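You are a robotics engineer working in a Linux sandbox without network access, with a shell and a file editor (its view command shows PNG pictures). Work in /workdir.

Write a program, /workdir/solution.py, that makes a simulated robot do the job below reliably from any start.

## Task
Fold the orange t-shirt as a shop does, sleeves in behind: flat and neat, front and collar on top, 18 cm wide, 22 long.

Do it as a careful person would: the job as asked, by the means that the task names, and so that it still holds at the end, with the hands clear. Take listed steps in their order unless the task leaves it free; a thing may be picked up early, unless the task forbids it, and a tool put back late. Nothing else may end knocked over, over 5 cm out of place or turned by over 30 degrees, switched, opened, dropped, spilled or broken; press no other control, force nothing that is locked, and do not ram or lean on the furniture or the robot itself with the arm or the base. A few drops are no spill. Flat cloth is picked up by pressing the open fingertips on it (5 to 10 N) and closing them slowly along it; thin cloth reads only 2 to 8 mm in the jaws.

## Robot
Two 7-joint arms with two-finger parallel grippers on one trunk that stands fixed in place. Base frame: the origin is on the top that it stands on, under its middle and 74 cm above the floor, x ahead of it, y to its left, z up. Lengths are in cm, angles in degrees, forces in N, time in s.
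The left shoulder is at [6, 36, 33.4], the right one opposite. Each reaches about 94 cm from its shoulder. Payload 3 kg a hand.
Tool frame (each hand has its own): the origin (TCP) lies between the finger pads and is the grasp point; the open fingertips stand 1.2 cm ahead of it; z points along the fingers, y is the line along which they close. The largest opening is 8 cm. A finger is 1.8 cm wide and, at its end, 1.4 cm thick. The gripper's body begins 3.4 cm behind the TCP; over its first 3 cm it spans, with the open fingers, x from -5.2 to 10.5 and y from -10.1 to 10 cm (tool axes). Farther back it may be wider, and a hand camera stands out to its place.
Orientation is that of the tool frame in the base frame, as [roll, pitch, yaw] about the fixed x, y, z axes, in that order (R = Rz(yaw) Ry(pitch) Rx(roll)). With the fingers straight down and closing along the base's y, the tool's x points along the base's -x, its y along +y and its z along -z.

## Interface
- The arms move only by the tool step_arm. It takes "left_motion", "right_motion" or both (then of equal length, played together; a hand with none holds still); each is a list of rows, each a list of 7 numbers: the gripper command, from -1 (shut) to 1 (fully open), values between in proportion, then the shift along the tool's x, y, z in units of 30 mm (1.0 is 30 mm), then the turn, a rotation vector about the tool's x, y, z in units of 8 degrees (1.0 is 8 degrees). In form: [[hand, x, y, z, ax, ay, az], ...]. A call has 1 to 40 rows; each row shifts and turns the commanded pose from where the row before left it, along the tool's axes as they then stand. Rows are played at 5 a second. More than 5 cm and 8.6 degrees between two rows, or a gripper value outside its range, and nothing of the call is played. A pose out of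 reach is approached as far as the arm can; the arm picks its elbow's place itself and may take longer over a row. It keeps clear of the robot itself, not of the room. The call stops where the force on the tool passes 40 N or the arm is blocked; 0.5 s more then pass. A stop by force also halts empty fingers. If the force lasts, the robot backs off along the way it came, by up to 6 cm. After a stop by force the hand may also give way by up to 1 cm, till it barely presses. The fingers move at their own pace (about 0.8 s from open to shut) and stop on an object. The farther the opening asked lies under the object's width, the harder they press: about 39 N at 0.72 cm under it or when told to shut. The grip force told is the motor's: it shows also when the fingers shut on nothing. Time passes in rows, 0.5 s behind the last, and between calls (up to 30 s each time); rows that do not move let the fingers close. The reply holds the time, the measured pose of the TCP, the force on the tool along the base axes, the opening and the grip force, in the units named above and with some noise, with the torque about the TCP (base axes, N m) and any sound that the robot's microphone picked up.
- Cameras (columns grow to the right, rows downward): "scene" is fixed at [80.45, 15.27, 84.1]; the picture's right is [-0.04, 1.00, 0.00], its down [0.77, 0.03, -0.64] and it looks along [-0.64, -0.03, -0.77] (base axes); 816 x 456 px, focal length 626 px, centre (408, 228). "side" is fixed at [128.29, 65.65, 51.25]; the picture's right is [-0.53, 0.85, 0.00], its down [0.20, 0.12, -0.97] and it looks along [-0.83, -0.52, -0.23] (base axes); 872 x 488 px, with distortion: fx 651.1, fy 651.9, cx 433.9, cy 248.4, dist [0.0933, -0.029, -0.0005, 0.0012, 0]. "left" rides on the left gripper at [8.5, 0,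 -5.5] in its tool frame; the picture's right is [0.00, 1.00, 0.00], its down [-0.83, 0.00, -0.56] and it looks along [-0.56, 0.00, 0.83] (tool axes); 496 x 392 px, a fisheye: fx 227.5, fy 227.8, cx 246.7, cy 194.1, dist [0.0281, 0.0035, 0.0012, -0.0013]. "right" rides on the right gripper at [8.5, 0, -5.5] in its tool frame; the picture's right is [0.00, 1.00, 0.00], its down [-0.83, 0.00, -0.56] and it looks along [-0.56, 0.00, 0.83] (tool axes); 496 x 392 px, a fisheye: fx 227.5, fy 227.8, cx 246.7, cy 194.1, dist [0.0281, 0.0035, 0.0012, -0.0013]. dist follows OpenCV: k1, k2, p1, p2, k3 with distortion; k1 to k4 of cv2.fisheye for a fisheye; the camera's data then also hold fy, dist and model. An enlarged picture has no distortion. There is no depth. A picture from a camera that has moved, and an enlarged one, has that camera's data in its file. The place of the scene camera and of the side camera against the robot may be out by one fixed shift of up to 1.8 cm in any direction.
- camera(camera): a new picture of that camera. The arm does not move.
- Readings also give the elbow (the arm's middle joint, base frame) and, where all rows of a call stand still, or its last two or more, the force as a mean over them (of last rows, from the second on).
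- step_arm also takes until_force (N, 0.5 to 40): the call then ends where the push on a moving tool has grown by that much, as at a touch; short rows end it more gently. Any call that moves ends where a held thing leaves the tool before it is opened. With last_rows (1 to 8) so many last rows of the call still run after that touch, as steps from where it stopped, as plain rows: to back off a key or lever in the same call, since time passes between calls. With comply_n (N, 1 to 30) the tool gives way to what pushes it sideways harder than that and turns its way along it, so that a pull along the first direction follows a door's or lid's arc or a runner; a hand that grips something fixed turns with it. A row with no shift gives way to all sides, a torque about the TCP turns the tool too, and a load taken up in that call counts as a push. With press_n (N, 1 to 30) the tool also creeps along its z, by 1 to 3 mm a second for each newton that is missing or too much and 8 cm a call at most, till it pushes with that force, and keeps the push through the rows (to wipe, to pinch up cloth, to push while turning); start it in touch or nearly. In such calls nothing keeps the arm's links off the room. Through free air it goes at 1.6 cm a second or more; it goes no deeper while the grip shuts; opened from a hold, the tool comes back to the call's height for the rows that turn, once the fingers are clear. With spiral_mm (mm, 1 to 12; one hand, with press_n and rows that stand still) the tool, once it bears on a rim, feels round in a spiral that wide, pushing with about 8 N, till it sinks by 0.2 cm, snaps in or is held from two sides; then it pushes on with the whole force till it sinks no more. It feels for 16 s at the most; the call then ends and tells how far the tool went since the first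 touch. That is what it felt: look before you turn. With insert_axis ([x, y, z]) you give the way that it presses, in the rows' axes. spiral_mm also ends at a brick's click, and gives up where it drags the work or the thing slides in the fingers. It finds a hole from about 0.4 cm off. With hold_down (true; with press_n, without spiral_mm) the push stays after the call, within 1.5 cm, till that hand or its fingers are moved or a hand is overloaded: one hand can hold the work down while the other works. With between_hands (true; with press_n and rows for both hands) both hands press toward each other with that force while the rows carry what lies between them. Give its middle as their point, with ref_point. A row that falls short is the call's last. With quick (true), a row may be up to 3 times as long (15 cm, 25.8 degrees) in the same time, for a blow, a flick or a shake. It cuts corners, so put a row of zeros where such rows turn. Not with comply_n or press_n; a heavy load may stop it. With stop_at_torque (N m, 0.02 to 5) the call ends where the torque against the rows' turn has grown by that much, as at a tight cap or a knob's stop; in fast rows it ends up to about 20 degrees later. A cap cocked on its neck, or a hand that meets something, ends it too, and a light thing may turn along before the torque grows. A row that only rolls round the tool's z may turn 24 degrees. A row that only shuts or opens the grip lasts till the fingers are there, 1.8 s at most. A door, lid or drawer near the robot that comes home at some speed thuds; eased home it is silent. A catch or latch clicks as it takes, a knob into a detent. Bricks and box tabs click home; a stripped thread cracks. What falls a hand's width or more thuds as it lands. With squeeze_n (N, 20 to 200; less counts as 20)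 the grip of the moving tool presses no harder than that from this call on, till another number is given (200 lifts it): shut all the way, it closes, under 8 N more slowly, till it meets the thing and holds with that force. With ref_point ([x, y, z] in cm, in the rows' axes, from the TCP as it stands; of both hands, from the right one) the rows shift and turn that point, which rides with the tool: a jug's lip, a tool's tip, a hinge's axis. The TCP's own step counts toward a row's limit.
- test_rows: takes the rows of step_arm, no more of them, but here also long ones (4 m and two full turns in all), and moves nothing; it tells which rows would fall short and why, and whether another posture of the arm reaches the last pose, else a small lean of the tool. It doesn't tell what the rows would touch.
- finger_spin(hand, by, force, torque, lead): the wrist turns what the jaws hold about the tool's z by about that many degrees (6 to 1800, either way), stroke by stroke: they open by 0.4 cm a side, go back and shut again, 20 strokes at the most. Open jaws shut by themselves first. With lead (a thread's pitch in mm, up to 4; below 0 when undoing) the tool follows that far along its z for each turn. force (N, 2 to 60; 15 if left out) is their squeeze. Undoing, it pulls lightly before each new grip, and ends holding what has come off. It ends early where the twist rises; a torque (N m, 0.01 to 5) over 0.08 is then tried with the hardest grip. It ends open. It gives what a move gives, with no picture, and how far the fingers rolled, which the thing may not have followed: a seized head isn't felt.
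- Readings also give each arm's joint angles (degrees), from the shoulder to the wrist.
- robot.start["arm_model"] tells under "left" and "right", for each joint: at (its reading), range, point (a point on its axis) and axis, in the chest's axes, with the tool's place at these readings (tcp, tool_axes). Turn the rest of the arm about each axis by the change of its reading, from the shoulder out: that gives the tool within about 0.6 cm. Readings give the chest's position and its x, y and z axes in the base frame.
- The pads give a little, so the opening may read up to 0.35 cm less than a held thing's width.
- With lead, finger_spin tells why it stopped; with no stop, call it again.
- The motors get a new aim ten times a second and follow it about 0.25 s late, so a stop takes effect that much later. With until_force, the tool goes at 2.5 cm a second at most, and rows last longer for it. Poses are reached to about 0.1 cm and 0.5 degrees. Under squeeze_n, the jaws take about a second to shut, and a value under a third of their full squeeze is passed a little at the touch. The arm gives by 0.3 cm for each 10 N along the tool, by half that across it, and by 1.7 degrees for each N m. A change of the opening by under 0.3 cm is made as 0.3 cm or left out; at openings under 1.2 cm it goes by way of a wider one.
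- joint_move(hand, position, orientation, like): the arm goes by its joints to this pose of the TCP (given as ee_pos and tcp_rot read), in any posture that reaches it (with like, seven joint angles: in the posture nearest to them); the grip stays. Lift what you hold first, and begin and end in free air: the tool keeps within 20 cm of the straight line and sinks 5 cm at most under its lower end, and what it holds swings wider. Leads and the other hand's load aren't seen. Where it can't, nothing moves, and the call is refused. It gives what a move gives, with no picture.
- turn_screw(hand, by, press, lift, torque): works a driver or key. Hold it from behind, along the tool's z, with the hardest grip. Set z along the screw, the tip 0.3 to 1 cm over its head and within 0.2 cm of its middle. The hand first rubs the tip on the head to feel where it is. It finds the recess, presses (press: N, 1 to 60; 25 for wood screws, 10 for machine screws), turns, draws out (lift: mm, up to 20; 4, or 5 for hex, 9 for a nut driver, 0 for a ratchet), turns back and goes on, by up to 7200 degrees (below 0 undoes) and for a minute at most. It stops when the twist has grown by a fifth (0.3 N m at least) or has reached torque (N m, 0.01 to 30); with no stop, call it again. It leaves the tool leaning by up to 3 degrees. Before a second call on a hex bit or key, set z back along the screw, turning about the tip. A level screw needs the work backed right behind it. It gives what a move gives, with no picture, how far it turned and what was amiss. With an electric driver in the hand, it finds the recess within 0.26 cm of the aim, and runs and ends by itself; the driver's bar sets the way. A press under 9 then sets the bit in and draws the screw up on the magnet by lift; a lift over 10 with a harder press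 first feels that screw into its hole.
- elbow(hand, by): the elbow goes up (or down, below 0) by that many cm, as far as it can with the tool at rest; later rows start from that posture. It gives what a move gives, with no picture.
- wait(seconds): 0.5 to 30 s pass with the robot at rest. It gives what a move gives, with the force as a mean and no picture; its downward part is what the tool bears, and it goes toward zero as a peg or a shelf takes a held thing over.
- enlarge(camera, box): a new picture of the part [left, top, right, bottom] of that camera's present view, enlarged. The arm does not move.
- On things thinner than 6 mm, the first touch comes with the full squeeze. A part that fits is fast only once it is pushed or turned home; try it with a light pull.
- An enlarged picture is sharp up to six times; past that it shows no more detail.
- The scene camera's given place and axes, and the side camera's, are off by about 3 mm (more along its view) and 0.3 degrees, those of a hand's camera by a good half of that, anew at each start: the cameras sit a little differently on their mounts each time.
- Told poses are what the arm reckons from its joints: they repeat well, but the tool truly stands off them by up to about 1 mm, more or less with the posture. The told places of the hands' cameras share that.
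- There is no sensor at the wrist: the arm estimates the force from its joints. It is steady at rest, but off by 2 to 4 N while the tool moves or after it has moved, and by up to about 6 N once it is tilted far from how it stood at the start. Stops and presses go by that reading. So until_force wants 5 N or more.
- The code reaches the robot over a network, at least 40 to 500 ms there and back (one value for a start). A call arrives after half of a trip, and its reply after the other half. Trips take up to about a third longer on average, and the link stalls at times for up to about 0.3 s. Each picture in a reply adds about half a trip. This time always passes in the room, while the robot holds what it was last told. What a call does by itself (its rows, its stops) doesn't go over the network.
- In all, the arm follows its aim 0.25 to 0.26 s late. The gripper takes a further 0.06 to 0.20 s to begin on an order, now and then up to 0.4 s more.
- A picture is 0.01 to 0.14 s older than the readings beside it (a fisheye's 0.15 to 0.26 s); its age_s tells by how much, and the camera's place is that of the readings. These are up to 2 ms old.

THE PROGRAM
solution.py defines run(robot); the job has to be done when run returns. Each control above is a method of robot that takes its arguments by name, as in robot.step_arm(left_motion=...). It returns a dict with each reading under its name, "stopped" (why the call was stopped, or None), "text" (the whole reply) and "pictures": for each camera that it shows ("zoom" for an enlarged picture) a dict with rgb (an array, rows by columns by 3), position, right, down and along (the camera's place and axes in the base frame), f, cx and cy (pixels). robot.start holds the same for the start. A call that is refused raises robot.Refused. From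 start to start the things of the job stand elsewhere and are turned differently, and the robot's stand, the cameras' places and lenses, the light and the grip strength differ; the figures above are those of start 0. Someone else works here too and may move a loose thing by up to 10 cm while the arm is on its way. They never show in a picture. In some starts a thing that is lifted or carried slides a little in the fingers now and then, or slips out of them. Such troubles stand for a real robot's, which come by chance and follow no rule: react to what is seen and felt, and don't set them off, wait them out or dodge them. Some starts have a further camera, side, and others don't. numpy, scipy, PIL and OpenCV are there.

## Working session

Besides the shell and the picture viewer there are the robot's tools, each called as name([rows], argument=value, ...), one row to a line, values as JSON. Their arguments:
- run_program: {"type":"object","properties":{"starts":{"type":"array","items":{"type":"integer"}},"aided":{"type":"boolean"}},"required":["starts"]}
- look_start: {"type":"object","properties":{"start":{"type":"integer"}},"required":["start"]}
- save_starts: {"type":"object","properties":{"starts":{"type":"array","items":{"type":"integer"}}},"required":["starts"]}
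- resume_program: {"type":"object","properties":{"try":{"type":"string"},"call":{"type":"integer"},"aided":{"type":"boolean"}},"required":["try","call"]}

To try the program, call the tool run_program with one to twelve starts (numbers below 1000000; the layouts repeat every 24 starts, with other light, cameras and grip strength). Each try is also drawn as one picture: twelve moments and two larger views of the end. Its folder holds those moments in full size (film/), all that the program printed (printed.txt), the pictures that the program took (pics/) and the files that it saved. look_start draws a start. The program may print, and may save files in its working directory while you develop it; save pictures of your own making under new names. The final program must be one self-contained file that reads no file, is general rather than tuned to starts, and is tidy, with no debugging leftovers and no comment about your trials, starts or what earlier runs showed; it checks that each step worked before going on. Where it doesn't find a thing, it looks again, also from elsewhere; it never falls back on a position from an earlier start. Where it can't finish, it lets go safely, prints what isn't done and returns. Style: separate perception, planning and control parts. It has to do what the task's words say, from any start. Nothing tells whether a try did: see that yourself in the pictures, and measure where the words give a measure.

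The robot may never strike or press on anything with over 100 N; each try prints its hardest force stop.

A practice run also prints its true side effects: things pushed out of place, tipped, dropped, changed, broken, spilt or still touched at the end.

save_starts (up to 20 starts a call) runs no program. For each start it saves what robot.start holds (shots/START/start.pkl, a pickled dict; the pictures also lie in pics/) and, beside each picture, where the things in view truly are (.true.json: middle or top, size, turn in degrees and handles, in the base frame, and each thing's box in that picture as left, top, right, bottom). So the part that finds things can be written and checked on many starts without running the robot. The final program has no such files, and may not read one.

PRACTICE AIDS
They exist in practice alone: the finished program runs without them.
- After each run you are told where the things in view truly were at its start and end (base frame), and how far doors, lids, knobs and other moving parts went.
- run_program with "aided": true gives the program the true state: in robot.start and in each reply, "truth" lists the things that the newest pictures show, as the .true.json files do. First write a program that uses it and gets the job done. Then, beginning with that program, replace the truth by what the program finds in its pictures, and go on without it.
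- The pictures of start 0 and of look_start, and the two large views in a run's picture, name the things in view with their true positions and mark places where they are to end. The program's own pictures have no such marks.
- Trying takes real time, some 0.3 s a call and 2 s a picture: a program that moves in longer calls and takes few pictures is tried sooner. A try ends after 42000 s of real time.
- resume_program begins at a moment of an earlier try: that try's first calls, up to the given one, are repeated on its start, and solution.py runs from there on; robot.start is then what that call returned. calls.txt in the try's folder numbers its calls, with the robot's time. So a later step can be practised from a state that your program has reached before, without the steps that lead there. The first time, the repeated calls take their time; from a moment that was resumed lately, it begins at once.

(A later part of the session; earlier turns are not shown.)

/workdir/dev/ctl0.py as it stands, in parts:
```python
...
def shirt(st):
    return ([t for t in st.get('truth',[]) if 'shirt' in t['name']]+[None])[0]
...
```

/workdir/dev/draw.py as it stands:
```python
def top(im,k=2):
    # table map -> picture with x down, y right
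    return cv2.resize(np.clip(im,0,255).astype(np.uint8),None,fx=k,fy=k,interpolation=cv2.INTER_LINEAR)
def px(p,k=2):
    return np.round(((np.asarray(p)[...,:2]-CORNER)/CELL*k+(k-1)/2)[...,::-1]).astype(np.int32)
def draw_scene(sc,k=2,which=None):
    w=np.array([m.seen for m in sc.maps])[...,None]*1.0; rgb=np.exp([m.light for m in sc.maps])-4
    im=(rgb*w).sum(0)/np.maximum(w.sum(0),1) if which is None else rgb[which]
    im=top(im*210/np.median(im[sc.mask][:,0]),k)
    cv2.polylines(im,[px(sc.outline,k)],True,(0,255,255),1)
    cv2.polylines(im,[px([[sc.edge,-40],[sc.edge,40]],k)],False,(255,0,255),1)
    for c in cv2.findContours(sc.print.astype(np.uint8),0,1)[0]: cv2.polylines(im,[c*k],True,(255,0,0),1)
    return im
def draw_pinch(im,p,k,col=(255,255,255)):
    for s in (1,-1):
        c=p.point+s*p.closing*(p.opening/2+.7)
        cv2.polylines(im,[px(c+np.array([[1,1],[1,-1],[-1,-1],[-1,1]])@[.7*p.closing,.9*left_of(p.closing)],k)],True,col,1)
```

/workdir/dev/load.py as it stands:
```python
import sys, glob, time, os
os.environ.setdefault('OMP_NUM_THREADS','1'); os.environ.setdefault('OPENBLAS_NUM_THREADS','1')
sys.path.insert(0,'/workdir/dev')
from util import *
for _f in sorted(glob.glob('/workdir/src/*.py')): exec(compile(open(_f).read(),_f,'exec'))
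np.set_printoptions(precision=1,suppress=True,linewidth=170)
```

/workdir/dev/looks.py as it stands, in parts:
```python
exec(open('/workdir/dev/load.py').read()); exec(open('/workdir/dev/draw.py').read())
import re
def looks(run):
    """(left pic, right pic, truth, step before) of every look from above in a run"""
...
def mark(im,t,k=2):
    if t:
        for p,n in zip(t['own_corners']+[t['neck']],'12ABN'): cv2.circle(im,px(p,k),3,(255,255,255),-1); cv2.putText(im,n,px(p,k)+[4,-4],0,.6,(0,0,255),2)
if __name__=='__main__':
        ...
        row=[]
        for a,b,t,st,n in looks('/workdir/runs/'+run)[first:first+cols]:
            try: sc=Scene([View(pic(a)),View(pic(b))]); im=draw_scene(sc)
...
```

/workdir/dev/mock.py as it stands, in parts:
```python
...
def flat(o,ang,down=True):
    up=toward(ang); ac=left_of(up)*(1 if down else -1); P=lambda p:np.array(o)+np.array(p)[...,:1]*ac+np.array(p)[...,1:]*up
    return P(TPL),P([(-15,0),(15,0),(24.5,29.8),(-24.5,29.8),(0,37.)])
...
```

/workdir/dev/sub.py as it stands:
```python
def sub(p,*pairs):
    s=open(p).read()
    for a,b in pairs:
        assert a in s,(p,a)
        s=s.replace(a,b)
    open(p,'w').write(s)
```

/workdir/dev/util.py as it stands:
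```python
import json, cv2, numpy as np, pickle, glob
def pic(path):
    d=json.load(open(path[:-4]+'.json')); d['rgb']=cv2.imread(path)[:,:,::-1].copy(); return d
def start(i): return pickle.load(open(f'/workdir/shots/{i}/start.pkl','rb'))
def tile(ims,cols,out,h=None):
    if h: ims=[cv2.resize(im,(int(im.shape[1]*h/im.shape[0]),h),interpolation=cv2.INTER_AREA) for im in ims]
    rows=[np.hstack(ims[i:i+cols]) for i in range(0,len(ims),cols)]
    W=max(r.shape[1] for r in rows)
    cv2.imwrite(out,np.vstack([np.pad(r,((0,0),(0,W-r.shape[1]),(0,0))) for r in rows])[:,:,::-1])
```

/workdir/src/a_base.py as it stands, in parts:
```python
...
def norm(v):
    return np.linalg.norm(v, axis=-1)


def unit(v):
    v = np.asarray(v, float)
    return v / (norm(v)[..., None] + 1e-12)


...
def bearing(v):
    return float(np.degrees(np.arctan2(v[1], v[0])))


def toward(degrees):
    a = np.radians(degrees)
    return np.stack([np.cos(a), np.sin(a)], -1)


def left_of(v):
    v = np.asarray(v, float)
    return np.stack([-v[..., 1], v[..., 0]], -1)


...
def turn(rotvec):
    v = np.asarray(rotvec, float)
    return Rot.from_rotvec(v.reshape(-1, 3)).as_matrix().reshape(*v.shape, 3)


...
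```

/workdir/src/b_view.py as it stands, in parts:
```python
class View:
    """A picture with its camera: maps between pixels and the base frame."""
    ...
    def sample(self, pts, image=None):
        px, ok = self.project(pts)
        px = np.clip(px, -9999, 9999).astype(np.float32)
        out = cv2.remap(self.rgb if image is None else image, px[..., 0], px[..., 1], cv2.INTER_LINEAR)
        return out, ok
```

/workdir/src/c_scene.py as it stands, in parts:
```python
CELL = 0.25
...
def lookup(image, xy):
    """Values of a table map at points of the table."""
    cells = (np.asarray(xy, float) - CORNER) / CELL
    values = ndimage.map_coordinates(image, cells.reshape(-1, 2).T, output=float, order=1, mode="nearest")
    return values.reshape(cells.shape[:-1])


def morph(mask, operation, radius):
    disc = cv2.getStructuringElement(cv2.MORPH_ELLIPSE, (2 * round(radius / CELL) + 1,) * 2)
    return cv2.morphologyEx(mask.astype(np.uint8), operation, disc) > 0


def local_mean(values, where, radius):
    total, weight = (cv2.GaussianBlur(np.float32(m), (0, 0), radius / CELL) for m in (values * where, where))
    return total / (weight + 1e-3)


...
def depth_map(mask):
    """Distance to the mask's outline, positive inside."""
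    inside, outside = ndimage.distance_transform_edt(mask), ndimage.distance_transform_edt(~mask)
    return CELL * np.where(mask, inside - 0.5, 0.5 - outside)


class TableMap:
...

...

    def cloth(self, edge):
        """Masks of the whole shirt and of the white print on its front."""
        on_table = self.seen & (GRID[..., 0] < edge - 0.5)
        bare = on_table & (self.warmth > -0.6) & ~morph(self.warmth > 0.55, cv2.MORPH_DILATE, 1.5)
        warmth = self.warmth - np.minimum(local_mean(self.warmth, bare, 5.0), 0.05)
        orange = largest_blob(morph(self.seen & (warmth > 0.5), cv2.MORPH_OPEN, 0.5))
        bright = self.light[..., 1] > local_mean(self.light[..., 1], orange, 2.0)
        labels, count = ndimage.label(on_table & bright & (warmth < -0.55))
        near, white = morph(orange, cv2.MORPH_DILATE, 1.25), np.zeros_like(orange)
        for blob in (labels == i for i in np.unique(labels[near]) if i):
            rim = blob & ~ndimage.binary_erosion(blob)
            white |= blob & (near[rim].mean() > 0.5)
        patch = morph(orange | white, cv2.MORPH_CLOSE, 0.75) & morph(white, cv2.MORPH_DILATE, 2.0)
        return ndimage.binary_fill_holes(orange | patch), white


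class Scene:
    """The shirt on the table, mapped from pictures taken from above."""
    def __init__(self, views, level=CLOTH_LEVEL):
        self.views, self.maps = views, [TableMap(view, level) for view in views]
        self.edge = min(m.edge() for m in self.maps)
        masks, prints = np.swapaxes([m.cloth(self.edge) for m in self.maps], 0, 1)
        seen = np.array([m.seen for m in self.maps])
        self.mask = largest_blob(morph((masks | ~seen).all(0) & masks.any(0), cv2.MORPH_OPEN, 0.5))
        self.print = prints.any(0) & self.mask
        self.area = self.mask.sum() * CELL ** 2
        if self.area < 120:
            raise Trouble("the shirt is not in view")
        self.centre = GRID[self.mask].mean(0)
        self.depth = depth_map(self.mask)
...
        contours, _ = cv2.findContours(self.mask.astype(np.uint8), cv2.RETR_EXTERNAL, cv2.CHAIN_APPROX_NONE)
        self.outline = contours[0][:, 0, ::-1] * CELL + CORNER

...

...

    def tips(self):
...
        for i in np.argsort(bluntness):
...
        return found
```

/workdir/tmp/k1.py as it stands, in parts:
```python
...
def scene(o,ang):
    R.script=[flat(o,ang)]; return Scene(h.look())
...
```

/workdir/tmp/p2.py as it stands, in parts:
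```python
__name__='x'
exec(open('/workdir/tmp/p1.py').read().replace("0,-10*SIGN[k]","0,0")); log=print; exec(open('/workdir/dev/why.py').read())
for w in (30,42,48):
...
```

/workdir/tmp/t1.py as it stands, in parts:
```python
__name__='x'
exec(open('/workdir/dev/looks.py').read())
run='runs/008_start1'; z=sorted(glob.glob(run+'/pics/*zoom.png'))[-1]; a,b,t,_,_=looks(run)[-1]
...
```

View /workdir/tmp/s.jpg

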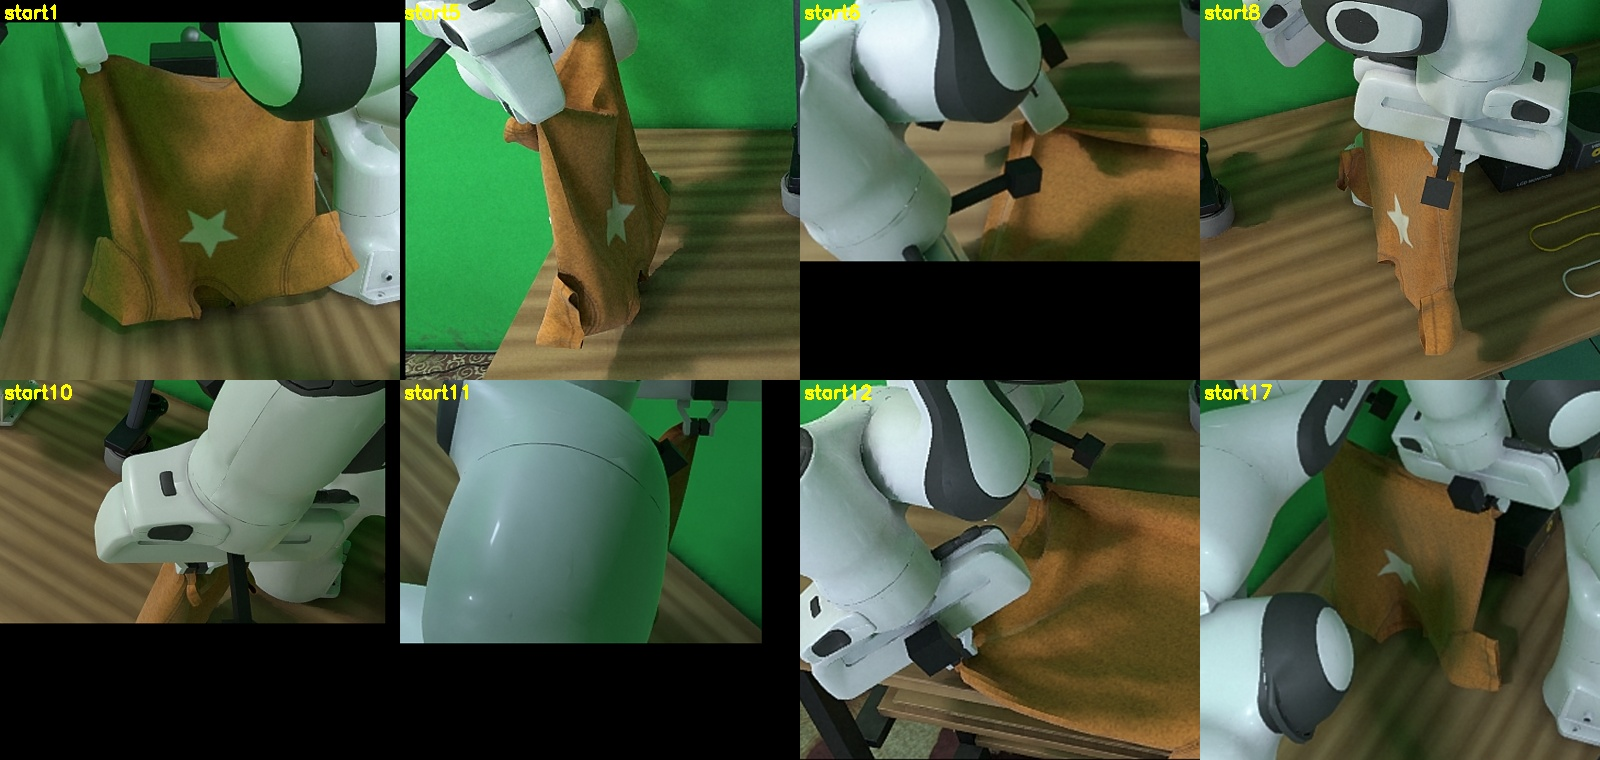

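```bash
cd /workdir && cat > src/d_shirt.py <<'E'


HALF_SHIRT = np.array([[0, 0], [15.5, 0], [15.8, 26], [19.8, 26], [24, 34.3], [13, 40.5], [4.5, 44.3], [0, 43.6]])
HEM_WIDTH = 31.0
ARMPIT = 26.0
WIDTH, LENGTH = 18.0, 22.0
INNER, OUTER = -1, 1


@dataclass
class Shirt:
    """A shirt that lies spread out: the middle of its hem, the way to its collar, and its folded sides.

    Its own coordinates are u, across it and away from the robot, and v, from the hem to the collar.
    """
    hem: np.ndarray
    up: np.ndarray
    folded: frozenset = frozenset()
    misfit: float = 0.0

    @property
    def across(self):
        return left_of(self.up) * np.sign(left_of(self.up)[0] + 1e-9)

    def place(self, uv):
        return self.hem + np.asarray(uv, float) @ np.array([self.across, self.up])

    def local(self, xy):
        return (xy - self.hem) @ np.array([self.across, self.up]).T

    def rim(self):
        """Points along its outline, in its own coordinates."""
        half = np.concatenate([np.linspace(a, b, int(norm(b - a)) + 1)[:-1] for a, b in zip(HALF_SHIRT, HALF_SHIRT[1:])])
        creased = np.vstack([half[half[:, 0] < WIDTH / 2], np.linspace([WIDTH / 2, 1], [WIDTH / 2, 41], 60)])
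        return np.vstack([(creased if side in self.folded else half) * [side, 1] for side in (INNER, OUTER)])

    def fitted(self, scene):
        """The pose next to this one in which its outline lies best on the scene's."""
        rim = self.rim()
        weights = np.where(np.abs(rim[:, 0]) > 16, 0.4, 1.0)
        points, hem, angle = self.place(rim), self.hem, bearing(self.up)
        for scale in np.geomspace(6, 0.8, 16):
            middle = points.mean(0)
            slope = np.stack([lookup(scene.depth, points + d) - lookup(scene.depth, points - d) for d in np.eye(2) / 2], 1)
            jac = np.column_stack([slope, (slope * left_of(points - middle)).sum(1)])
            off, counted = lookup(scene.depth, points), weights * scene.shows(points)
            trusted = jac.T * counted / (1 + (off / scale) ** 2) ** 2
            *shift, swing = -np.linalg.solve(trusted @ jac + np.diag([1, 1, 200]), trusted @ off)
            spin = turn(swing * UP)[:2, :2].T
            points, hem = ((p - middle) @ spin + middle + shift for p in (points, hem))
            angle += np.degrees(swing)
        return Shirt(hem, toward(angle), self.folded, np.minimum(np.abs(off), 6) @ counted / (counted.sum() + 1e-9))

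    def gaps(self, scene):
        """How far the cloth falls short of the outline: along the hem, the sides, and the top between the creases."""
        rim = self.rim()
        points = self.place(rim)
        short = np.maximum(-lookup(scene.depth, points), 0) * scene.shows(points)
        u, v = np.abs(rim).T
        return np.array([short[part].max() for part in ((v < 1) & (u < 12), (v > 3) & (v < 22), (v > 38) & (u < 11))])

    def jutting(self, scene, side):
        """The points of the lower and of the upper half that lie farthest out on one side, and how far past the crease."""
        u, v = self.local(scene.outline).T
        past = side * u - WIDTH / 2
        picks = [np.argmax(past - 0.25 * v - 99 * (v > 20)), np.argmax(past + 0.25 * v - 99 * (v < 20))]
        return [(scene.outline[i], past[i]) for i in picks]


def find_shirt(scene):
    """The pose in which a spread-out shirt matches the scene best."""
    guesses = (Shirt(scene.centre - 23 * up, up) for up in toward(np.arange(10, 360, 30)))
    return min((guess.fitted(scene) for guess in guesses), key=lambda shirt: shirt.misfit)


def unlike_hem(scene, corners):
    """How much the outline between two corners differs from a hem: straight, smooth, with square corners."""
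    a, b = corners
    along = unit(b - a)
    inward = left_of(along) * np.sign(left_of(along) @ (scene.centre - a))
    line = np.linspace(a, b, 15)[1:-1]
    sides = np.array([corner + step * inward for corner in corners for step in (4, 8, 12)])
    band = np.concatenate([line + step * inward for step in (2, 3.5, 5, 6.5)])
    return (0.25 * max(HEM_WIDTH - 1 - norm(b - a), 0) + max(norm(b - a) - HEM_WIDTH - 1.5, 0)
            + 2 * np.abs(lookup(scene.depth, line)).mean() + 0.6 * np.abs(lookup(scene.depth, sides)).mean()
            + 40 * lookup(scene.creases, band).mean())
E
python3 - <<'E'
import sys; sys.path.insert(0,'/workdir/dev')
from sub import sub
sub('/workdir/src/c_scene.py',
('''    def cloth(self, edge):''','''    def creases(self, mask):
        """How much the shading of the cloth varies over a finger's width."""
        inner, red = morph(mask & self.seen, cv2.MORPH_ERODE, 0.75), self.light[..., 0]
        return local_mean(np.abs(local_mean(red, inner, 0.3) - local_mean(red, inner, 1.0)), inner, 1.0)

    def cloth(self, edge):'''),
('''        self.depth = depth_map(self.mask)
''','''        self.depth = depth_map(self.mask)
        self.creases = np.max([m.creases(self.mask & ~self.print) for m in self.maps], 0)
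'''),
('''    def tips(self):
        """Points where the outline juts out, sharpest first, each with its outward direction."""
        ring = toward(np.arange(0, 360, 6))
        covered = np.clip(lookup(self.depth, self.outline[:, None] + 4.0 * ring) + 0.5, 0, 1)
        bluntness = covered.mean(1)
        found = []
        for i in np.argsort(bluntness):
            if bluntness[i] < 0.43 and all(norm(self.outline[i] - p) > 5 for p, _ in found):
                found.append((self.outline[i], -unit(covered[i] @ ring)))
        return found
''','''    def shows(self, points):
        """Which points lie on the table, where cloth would be seen."""
        return points[..., 0] < self.edge - 0.5

    def bluntness(self, points):
        """What part of a ring round each point is covered by cloth."""
        ring = np.asarray(points)[..., None, :] + 4.0 * toward(np.arange(0, 360, 6))
        return np.clip(lookup(self.depth, ring) + 0.5, 0, 1).mean(-1)

    def tips(self):
        """Points where the outline juts out, sharpest first."""
        bluntness, found = self.bluntness(self.outline), []
        for i in np.argsort(bluntness):
            if bluntness[i] < 0.43 and all(norm(self.outline[i] - p) > 5 for p in found):
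                found.append(self.outline[i])
        return found
'''))
E
cat > tmp/p1.py <<'E'
__name__='x'
exec(open('/workdir/dev/looks.py').read())
ims=[]
for run in sorted(glob.glob('/workdir/runs/'+sys.argv[1])):
    for a,b,t,st,n in looks(run)[1:]:
        try: sc=Scene([View(pic(a)),View(pic(b))])
        except Trouble: continue
        if sc.area<450: continue
        t0=time.time(); sh=find_shirt(sc); dt=time.time()-t0; P=np.array(t['own_corners'])[:2,:2]
        prs=sorted(((unlike_hem(sc,c),c) for c in itertools.combinations(sc.tips(),2) if norm(c[0]-c[1])>14),key=lambda x:x[0])
        ishem=lambda c:min(norm(np.array(c)-P).max(),norm(np.array(c)[::-1]-P).max())<4
        core=sh.place(np.mgrid[-9:9.1,3:41].reshape(2,-1).T)
        print(run[-11:],n,st[:6].ljust(6),f'A={sc.area:.0f} star={sc.print.sum()*CELL**2:.0f} mis={sh.misfit:.2f} gaps',sh.gaps(sc),f'cr={1000*lookup(sc.creases,core).mean():.0f}','OK' if norm(sh.hem-P.mean(0))<5 else '--',' '.join(f"{v:.1f}{'*'*int(ishem(c))}" for v,c in prs[:4]))
        im=draw_scene(sc); mark(im,t)
        for p in px(sh.place(sh.rim())): cv2.circle(im,p,1,(255,255,255),-1)
        if prs: cv2.polylines(im,[px(np.array(prs[0][1]))],False,(0,255,0),2)
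        im=im[70:530,110:660].copy(); cv2.putText(im,f'{run[-11:]} #{n} {sh.misfit:.1f}',(4,22),0,.8,(255,255,0),2); ims.append(im)
print(dt); tile(ims[:25],5,'/workdir/tmp/s.jpg',255)
E
python3 tmp/p1.py '008_*'
```

```text
/008_start1 24 spread A=990 star=22 mis=2.37 gaps [ 0.7  4.2 10.9] cr=28 OK 4.1 5.2* 5.7 8.7
/008_start1 42 hem    A=1267 star=0 mis=1.72 gaps [5.4 1.5 1.1] cr=32 -- 3.8* 6.5 6.7 6.9
008_start10 25 spread A=926 star=18 mis=0.48 gaps [1.3 0.4 0. ] cr=13 OK 3.3* 6.3 6.6 7.4
008_start10 43 hem    A=998 star=0 mis=1.70 gaps [0.8 0.2 0. ] cr=34 -- 5.7 6.0 8.1 8.9
008_start11 23 spread A=952 star=3 mis=2.04 gaps [0.  9.1 0.9] cr=20 -- 2.7* 5.8 5.9 8.9
008_start11 41 hem    A=1214 star=0 mis=1.56 gaps [0.9 2.7 3.9] cr=32 OK 4.6* 6.6 7.5 8.0
008_start12 25 spread A=918 star=0 mis=1.15 gaps [2.  0.8 0. ] cr=30 -- 3.4* 4.7 5.2 6.4
008_start12 42 hem    A=1128 star=0 mis=1.22 gaps [0.7 0.4 4.8] cr=20 OK 4.5* 6.6 6.8 6.9
008_start13 23 spread A=935 star=17 mis=0.56 gaps [0.4 0.5 0. ] cr=18 OK 2.5* 6.9 7.0 9.1
008_start17 33 spread A=808 star=1 mis=3.32 gaps [14.1  9.3  4.5] cr=25 -- 3.7* 4.5 4.6 4.6
008_start17 51 hem    A=1081 star=0 mis=2.63 gaps [4.9 5.2 5. ] cr=35 -- 4.8 5.5 5.7 5.8
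/008_start2 25 spread A=629 star=0 mis=3.67 gaps [ 7.5  4.2 17.7] cr=38 -- 5.4* 6.0 7.5 8.7
/008_start3 23 spread A=703 star=0 mis=1.55 gaps [2.5 2.8 0. ] cr=28 -- 3.9 4.9 5.6 5.6
/008_start3 37 hem!   A=652 star=0 mis=2.51 gaps [9.2 6.9 0. ] cr=36 -- 4.9 5.8 5.8 6.1
/008_start3 42 hem!   A=654 star=0 mis=2.51 gaps [9.3 6.9 0. ] cr=35 -- 4.6 5.5 5.8 6.1
/008_start5 24 spread A=960 star=18 mis=0.57 gaps [0.3 0.3 0. ] cr=10 OK 2.1* 5.5 6.8 8.9
/008_start5 41 hem    A=1083 star=0 mis=1.99 gaps [1.4 0.1 0. ] cr=29 -- 4.4 5.2 7.2 8.0
/008_start6 25 spread A=909 star=0 mis=1.40 gaps [3.1 0.9 0. ] cr=35 -- 3.2* 5.1 6.4 7.0
/008_start6 42 hem!   A=1022 star=0 mis=1.62 gaps [0.6 1.  6.1] cr=23 OK 3.7* 5.2 5.7 7.0
/008_start8 25 spread A=842 star=0 mis=0.92 gaps [1.3 2.3 0. ] cr=25 -- 3.9 4.7 4.9* 6.2
/008_start8 42 hem!   A=1255 star=0 mis=1.49 gaps [5.  1.5 1.2] cr=28 OK 4.8 4.9* 5.0 6.3
0.0299222469329834
```

View /workdir/tmp/s.jpg

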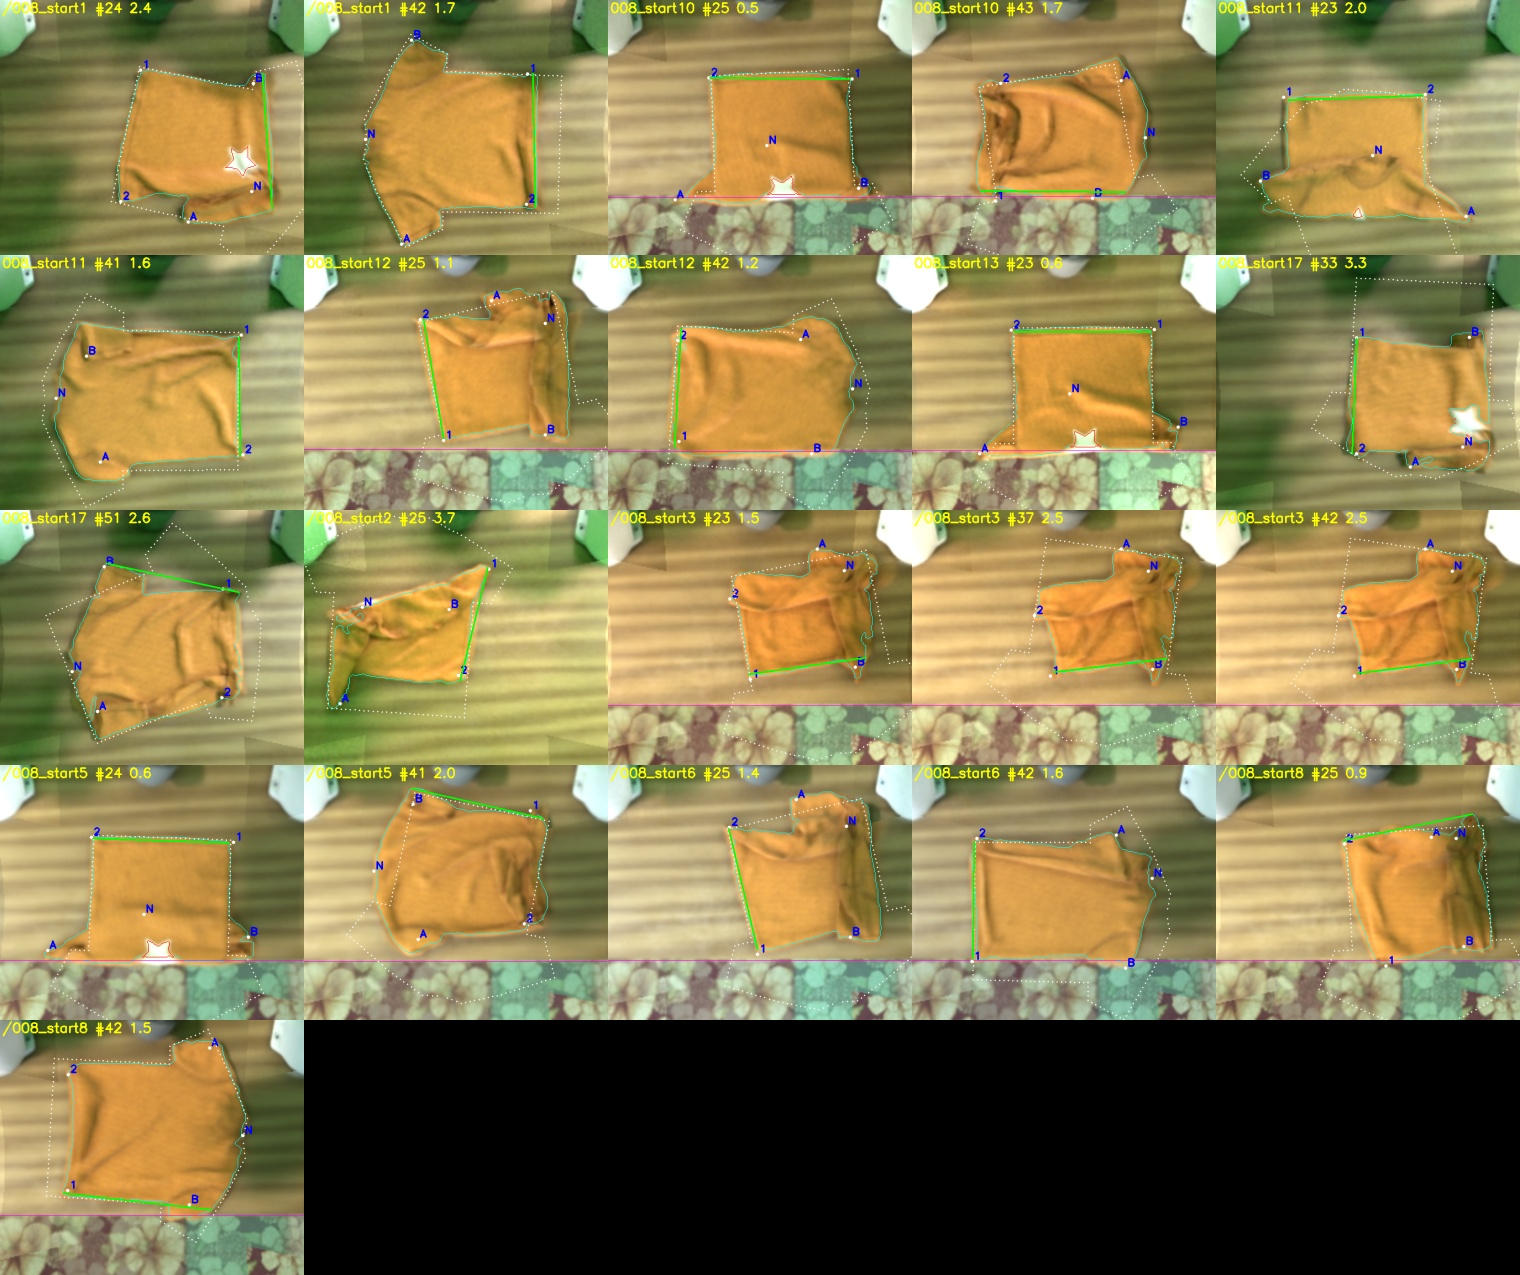

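```bash
cd /workdir && python3 - <<'E'
exec(open('/workdir/dev/load.py').read())
T=[]
for f in glob.glob('runs/00[78]*/log.txt'):
    for l in open(f):
        if l.startswith('TRUTH'):
            t=json.loads(l.split(' ',2)[2])
            if t: T.append((f[5:16],l.split()[1],np.array(t['own_corners']+[t['neck']])))
print(t)
for i,j in ((0,1),(0,4),(1,4),(0,3),(1,2),(2,3),(2,4),(3,4),(0,2),(1,3)):
    d=sorted(((round(float(norm(P[i]-P[j])),1),r,n) for r,n,P in T),reverse=True); print('12ABN'[i]+'12ABN'[j],d[0:8:2])
a=sorted(glob.glob('runs/008_start1/pics/*zoom.png'))[2]; b=sorted(glob.glob('runs/008_start11/pics/*zoom.png'))[1]
g=np.dstack([*np.meshgrid(np.arange(6,58,.07),np.arange(-29,27,.07),indexing='ij')]); g=np.dstack([g,0*g[...,0]+.5])
ims=[View(pic(p)).sample(g)[0] for p in (a,b)]
tile([np.clip(im*1.7,0,255).astype(np.uint8) for im in ims],2,'tmp/s.jpg')
E
```

```text
{'name': 'orange t-shirt', 'centre': [33.0, 19.6, 1.7], 'corners': [[21.6, 6.9, 0.6], [43.4, 8.9, 0.8], [42.7, 27.6, 1.0], [15.8, 25.0, 1.3]], 'top_z': 6.5, 'own_corners': [[32.8, 10.6, 0.3], [42.5, 8.4, 0.3], [22.0, 9.1, 0.7], [43.0, 20.7, 5.5]], 'lies_open': 0.31, 'neck': [20.3, 19.5, 2.6]}
12 [(32.7, '007_start10', '31'), (32.4, '008_start10', '25'), (32.3, '008_start13', '23'), (32.1, '008_start5/', '24')]
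1N [(44.8, '008_start6/', '46'), (44.8, '007_start0/', '23'), (44.3, '008_start11', '45'), (43.0, '007_start4/', '22')]
2N [(44.2, '008_start11', '45'), (43.8, '007_start17', '22'), (42.0, '007_start2/', '23'), (41.9, '008_start8/', '42')]
1B [(36.0, '007_start5/', '64'), (35.3, '008_start11', '41'), (35.1, '008_start6/', '42'), (33.2, '007_start6/', '33')]
2A [(38.9, '007_start13', '41'), (35.0, '007_start6/', '33'), (34.1, '007_start17', '22'), (33.8, '007_start13', '23')]
AB [(51.6, '007_start11', '51'), (47.5, '007_start11', '59'), (47.2, '008_start11', '23'), (45.4, '008_start5/', '28')]
AN [(26.2, '007_start11', '51'), (25.2, '008_start11', '27'), (25.0, '008_start1/', '42'), (24.4, '008_start13', '27')]
BN [(27.8, '007_start11', '51'), (26.0, '008_start11', '23'), (25.6, '008_start13', '27'), (25.2, '008_start12', '29')]
1A [(52.3, '007_start10', '23'), (49.5, '007_start11', '34'), (49.3, '008_start11', '27'), (49.0, '007_start10', '62')]
2B [(54.6, '007_start5/', '64'), (48.7, '007_start6/', '54'), (48.6, '007_start11', '51'), (47.7, '007_start5/', '55')]
```

View /workdir/tmp/s.jpg

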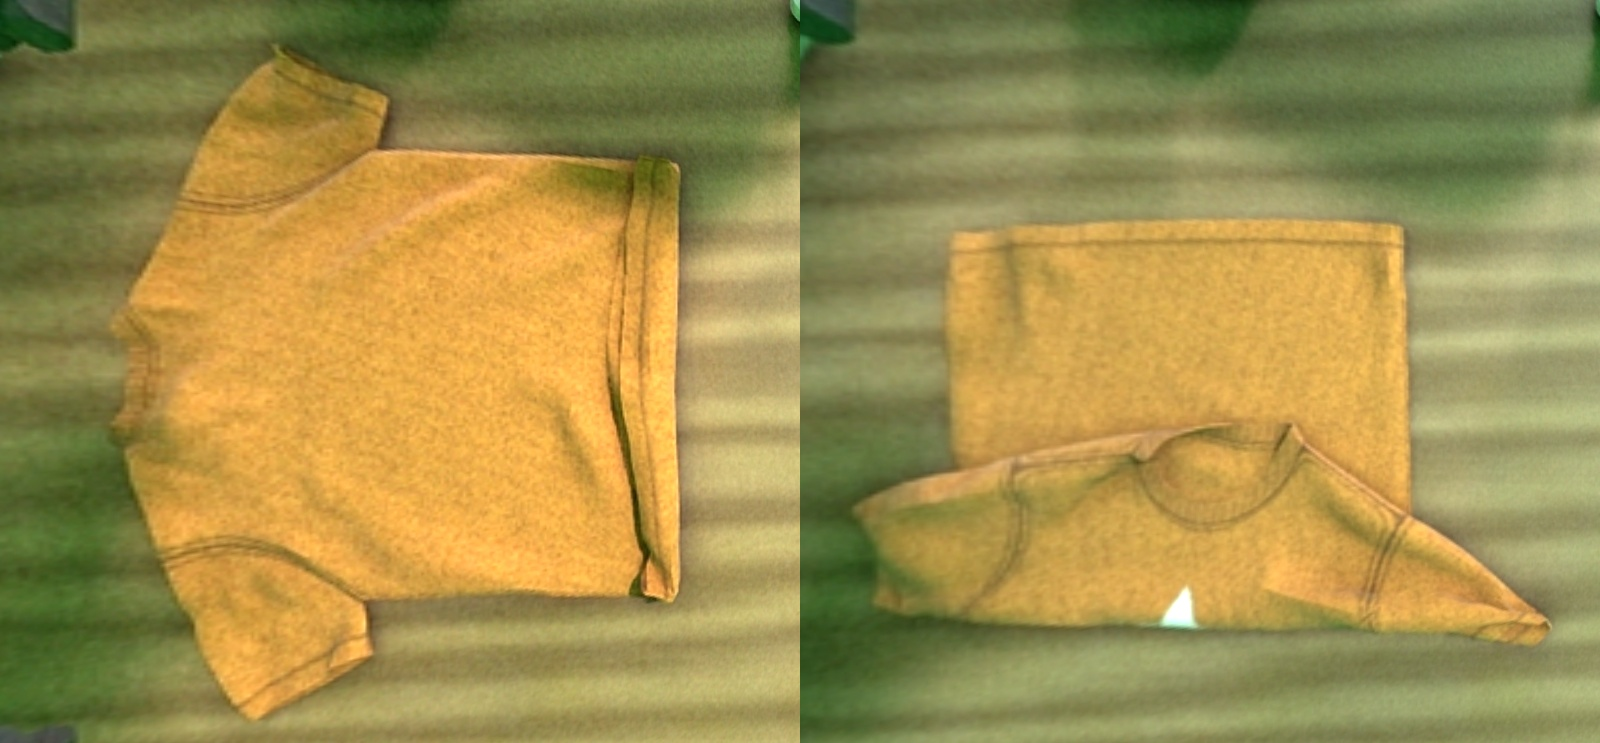

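```bash
cd /workdir
python3 - <<'E'
import sys,re; sys.path.insert(0,'/workdir/dev')
from sub import sub
p='/workdir/src/c_scene.py'; s=open(p).read()
s=re.sub(r"    def creases\(self, mask\):.*?\n\n","",s,flags=re.S); s=re.sub(r"        self.creases = .*\n","",s); open(p,'w').write(s)
sub(p,('''        return ndimage.binary_fill_holes(orange | patch), white
''','''        whole = ndimage.binary_fill_holes(orange | patch)
        return whole, white | (whole & bright & (warmth < 0.1))
'''))
p='/workdir/src/d_shirt.py'; s=open(p).read(); s=s[:s.index('def find_shirt')]+'''def find_shirt(scene, up):
    """The pose in which a shirt, spread out with its collar about that way, matches the scene best."""
    guesses = []
    for way in toward(bearing(up) + np.array([0, -12, 12])):
        top = ((scene.outline - scene.centre) @ way).max()
        guesses += [Shirt(scene.centre + (top - FULL_LENGTH) * way + aside * left_of(way), way) for aside in (-3, 0, 3)]
    return min((guess.fitted(scene) for guess in guesses), key=lambda shirt: shirt.misfit)


def inward_of(scene, corners):
    normal = left_of(unit(corners[1] - corners[0]))
    return normal * np.sign(normal @ (scene.centre - corners[0]) + 1e-9)


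def unlike_hem(scene, corners):
    """How much the outline between two corners differs from a hem, which is straight and has square corners."""
    width, inward = norm(corners[1] - corners[0]), inward_of(scene, corners)
    line = np.linspace(*corners, 15)[1:-1]
    sides = np.array([corner + step * inward for corner in corners for step in (4, 8, 12)])
    return (0.2 * max(HEM_WIDTH - 1 - width, 0) + 0.5 * max(width - HEM_WIDTH - 2, 0)
            + 1.5 * np.abs(lookup(scene.depth, line)).mean() + 0.6 * np.abs(lookup(scene.depth, sides)).mean())
'''; open(p,'w').write(s)
sub(p,('HEM_WIDTH = 31.0\nARMPIT = 26.0\n','HEM_WIDTH, FULL_LENGTH = 31.0, 44.3\n'),
("weights = np.where(np.abs(rim[:, 0]) > 16, 0.4, 1.0)","weights = np.select([rim[:, 1] < 5, np.abs(rim[:, 0]) > 16], [0.0, 0.4], 1.0)"),
("(v > 3) & (v < 22)","(v > 7) & (v < 22)"),
('''lies best on the scene's."""''','''lies best on the scene's; the hem may be turned up."""'''))
sub('/workdir/tmp/p1.py',("t0=time.time(); sh=find_shirt(sc); dt=time.time()-t0; P=np.array(t['own_corners'])[:2,:2]","P=np.array(t['own_corners'])[:2,:2]; t0=time.time(); sh=find_shirt(sc,toward(90*np.sign(t['neck'][1]-P[:,1].mean())*(1 if 'hem' in st else -1))); dt=time.time()-t0"),(",f'cr={1000*lookup(sc.creases,core).mean():.0f}'",""))
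E
python3 tmp/p1.py '008_*'
```

```text
/008_start1 24 spread A=990 star=39 mis=1.64 gaps [9.8 2.7 1.6] -- 2.0 2.9* 3.7 3.8
/008_start1 42 hem    A=1267 star=0 mis=0.46 gaps [5.5 1.2 1. ] -- 1.0* 4.3 4.8 4.8
008_start10 25 spread A=926 star=24 mis=1.32 gaps [12.9  2.5  0.5] -- 1.9* 4.1 4.4 4.7
008_start10 43 hem    A=998 star=0 mis=1.14 gaps [6.1 0.4 2.9] -- 2.4 2.5 2.6 5.6
008_start11 23 spread A=952 star=5 mis=2.03 gaps [11.9  3.1  1.9] -- 1.6* 3.5 3.8 6.3
008_start11 41 hem    A=1214 star=0 mis=1.32 gaps [3.2 3.4 1.2] OK 1.7* 2.9 3.9 4.5
008_start12 25 spread A=918 star=0 mis=1.82 gaps [11.7  4.8  1.6] -- 1.8* 2.2 2.4 2.4
008_start12 42 hem    A=1128 star=0 mis=0.90 gaps [4.6 0.2 1.9] OK 2.5* 3.3 4.0 4.3
008_start13 23 spread A=935 star=22 mis=1.35 gaps [12.9  2.2  0.4] -- 1.5* 3.9 4.5 6.2
008_start17 33 spread A=808 star=4 mis=2.23 gaps [13.8  6.7  0.7] -- 2.2 2.2* 2.3 2.4
008_start17 51 hem    A=1081 star=0 mis=1.69 gaps [7.5 6.1 0.8] -- 1.8 2.8 2.8 3.7
/008_start2 25 spread A=629 star=0 mis=3.13 gaps [17.5 17.3  2.4] -- 2.8 3.2* 3.9 4.8
/008_start3 23 spread A=703 star=0 mis=2.82 gaps [16.2 10.5  0.6] -- 2.0 2.4 2.7 2.7
/008_start3 37 hem!   A=652 star=0 mis=2.16 gaps [14.7  4.1  5.3] -- 2.4 2.5 2.7 3.1
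/008_start3 42 hem!   A=654 star=0 mis=2.09 gaps [15.6  4.4  4.7] -- 2.1 2.4 2.7 3.0
/008_start5 24 spread A=960 star=24 mis=1.33 gaps [11.7  2.1  1. ] -- 1.3* 3.6 3.7 6.0
/008_start5 41 hem    A=1083 star=0 mis=1.45 gaps [6.8 5.1 0.5] -- 2.3 2.7 3.5 4.9
/008_start6 25 spread A=909 star=0 mis=1.88 gaps [13.1  6.   1.5] -- 1.9* 2.2 2.6 3.2
/008_start6 42 hem!   A=1022 star=0 mis=0.89 gaps [6.7 0.2 0.8] -- 1.4* 2.9 3.1 3.7
/008_start8 25 spread A=842 star=0 mis=2.06 gaps [16.5 10.6  0.8] -- 1.7 2.0 2.4* 2.5
/008_start8 42 hem!   A=1255 star=0 mis=0.40 gaps [5.2 0.8 1.1] OK 2.1* 2.6 2.8 4.5
0.033004045486450195
```

View /workdir/tmp/s.jpg

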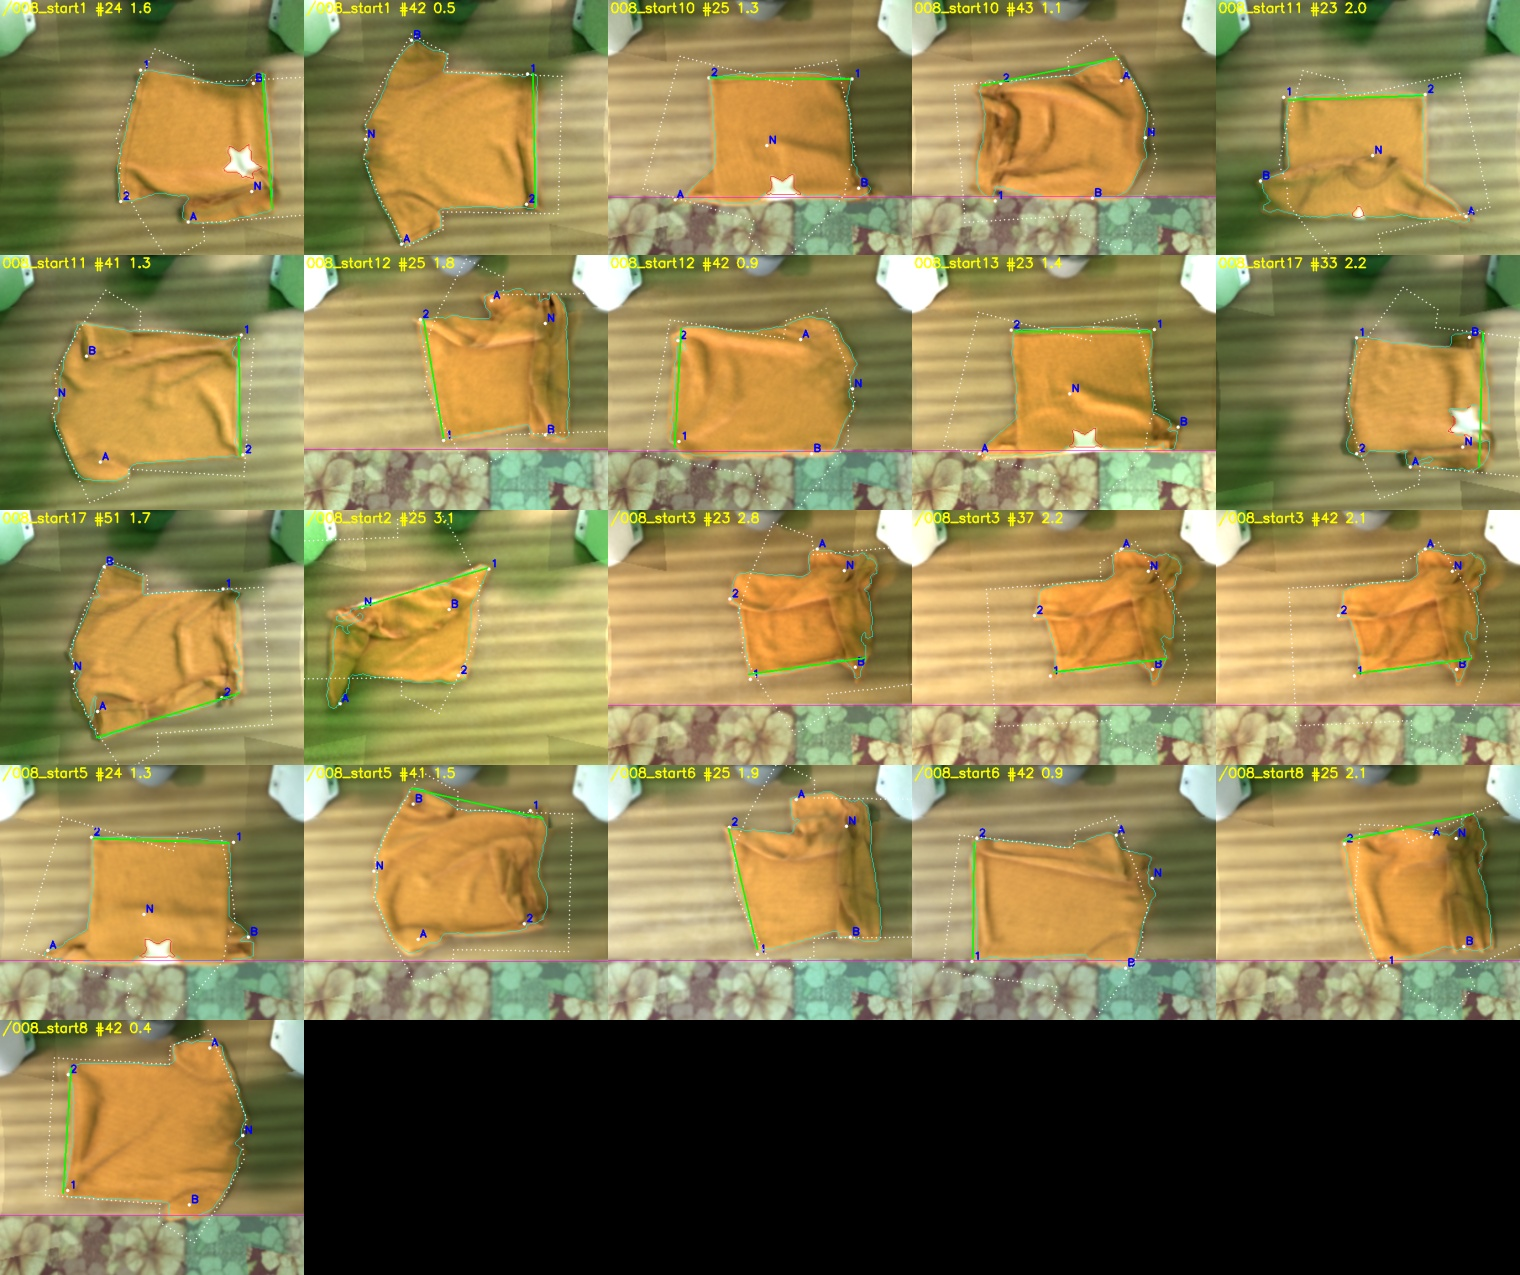

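```bash
cd /workdir && python3 - <<'E'
__name__='x'
exec(open('/workdir/dev/looks.py').read())
for run,k,p in (('008_start17',3,(35.5,25)),('008_start1',1,(37,20)),('008_start5',1,(42.5,0))):
    a,b,*_=looks('runs/'+run)[k]; sc=Scene([View(pic(a)),View(pic(b))])
    for m in sc.maps:
        near=(norm(GRID-p)<4)&sc.mask; i=np.argmax(m.light[...,2]*near); q=GRID.reshape(-1,2)[i]
        print(run,q,'star',np.exp(m.light.reshape(-1,3)[i])-4,round(float(m.warmth.flat[i]),2),'cloth',np.exp(np.median(m.light[sc.mask],0))-4,'table',np.exp(np.median(m.light[~sc.mask&m.seen&(norm(GRID-[25,0])<20)],0))-4)
E
```

```text
008_start17 [35. 23.] star [120.3 120.   97.4] -0.5 cloth [109.4  80.4  36.5] table [62.6 59.6 35.8]
008_start17 [34.8 27.5] star [160.5 136.5  87.7] 0.41 cloth [153.  115.8  57.6] table [95.1 93.5 67.6]
008_start1 [37.2 21.8] star [186.5 196.3 182.4] -0.93 cloth [133.8  95.4  41.1] table [75.2 70.8 40.1]
008_start1 [38.  22.8] star [207.8 210.9 197.2] -0.69 cloth [152.2 111.6  50. ] table [91.9 87.8 57. ]
008_start5 [44.   2.5] star [198.9 216.7 195.8] -0.77 cloth [156.9 114.8  51.5] table [122.2 108.9  72.7]
008_start5 [42.8  2.2] star [227.2 245.8 218.8] -0.98 cloth [182.6 133.1  60.5] table [138.4 120.5  75.2]
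```

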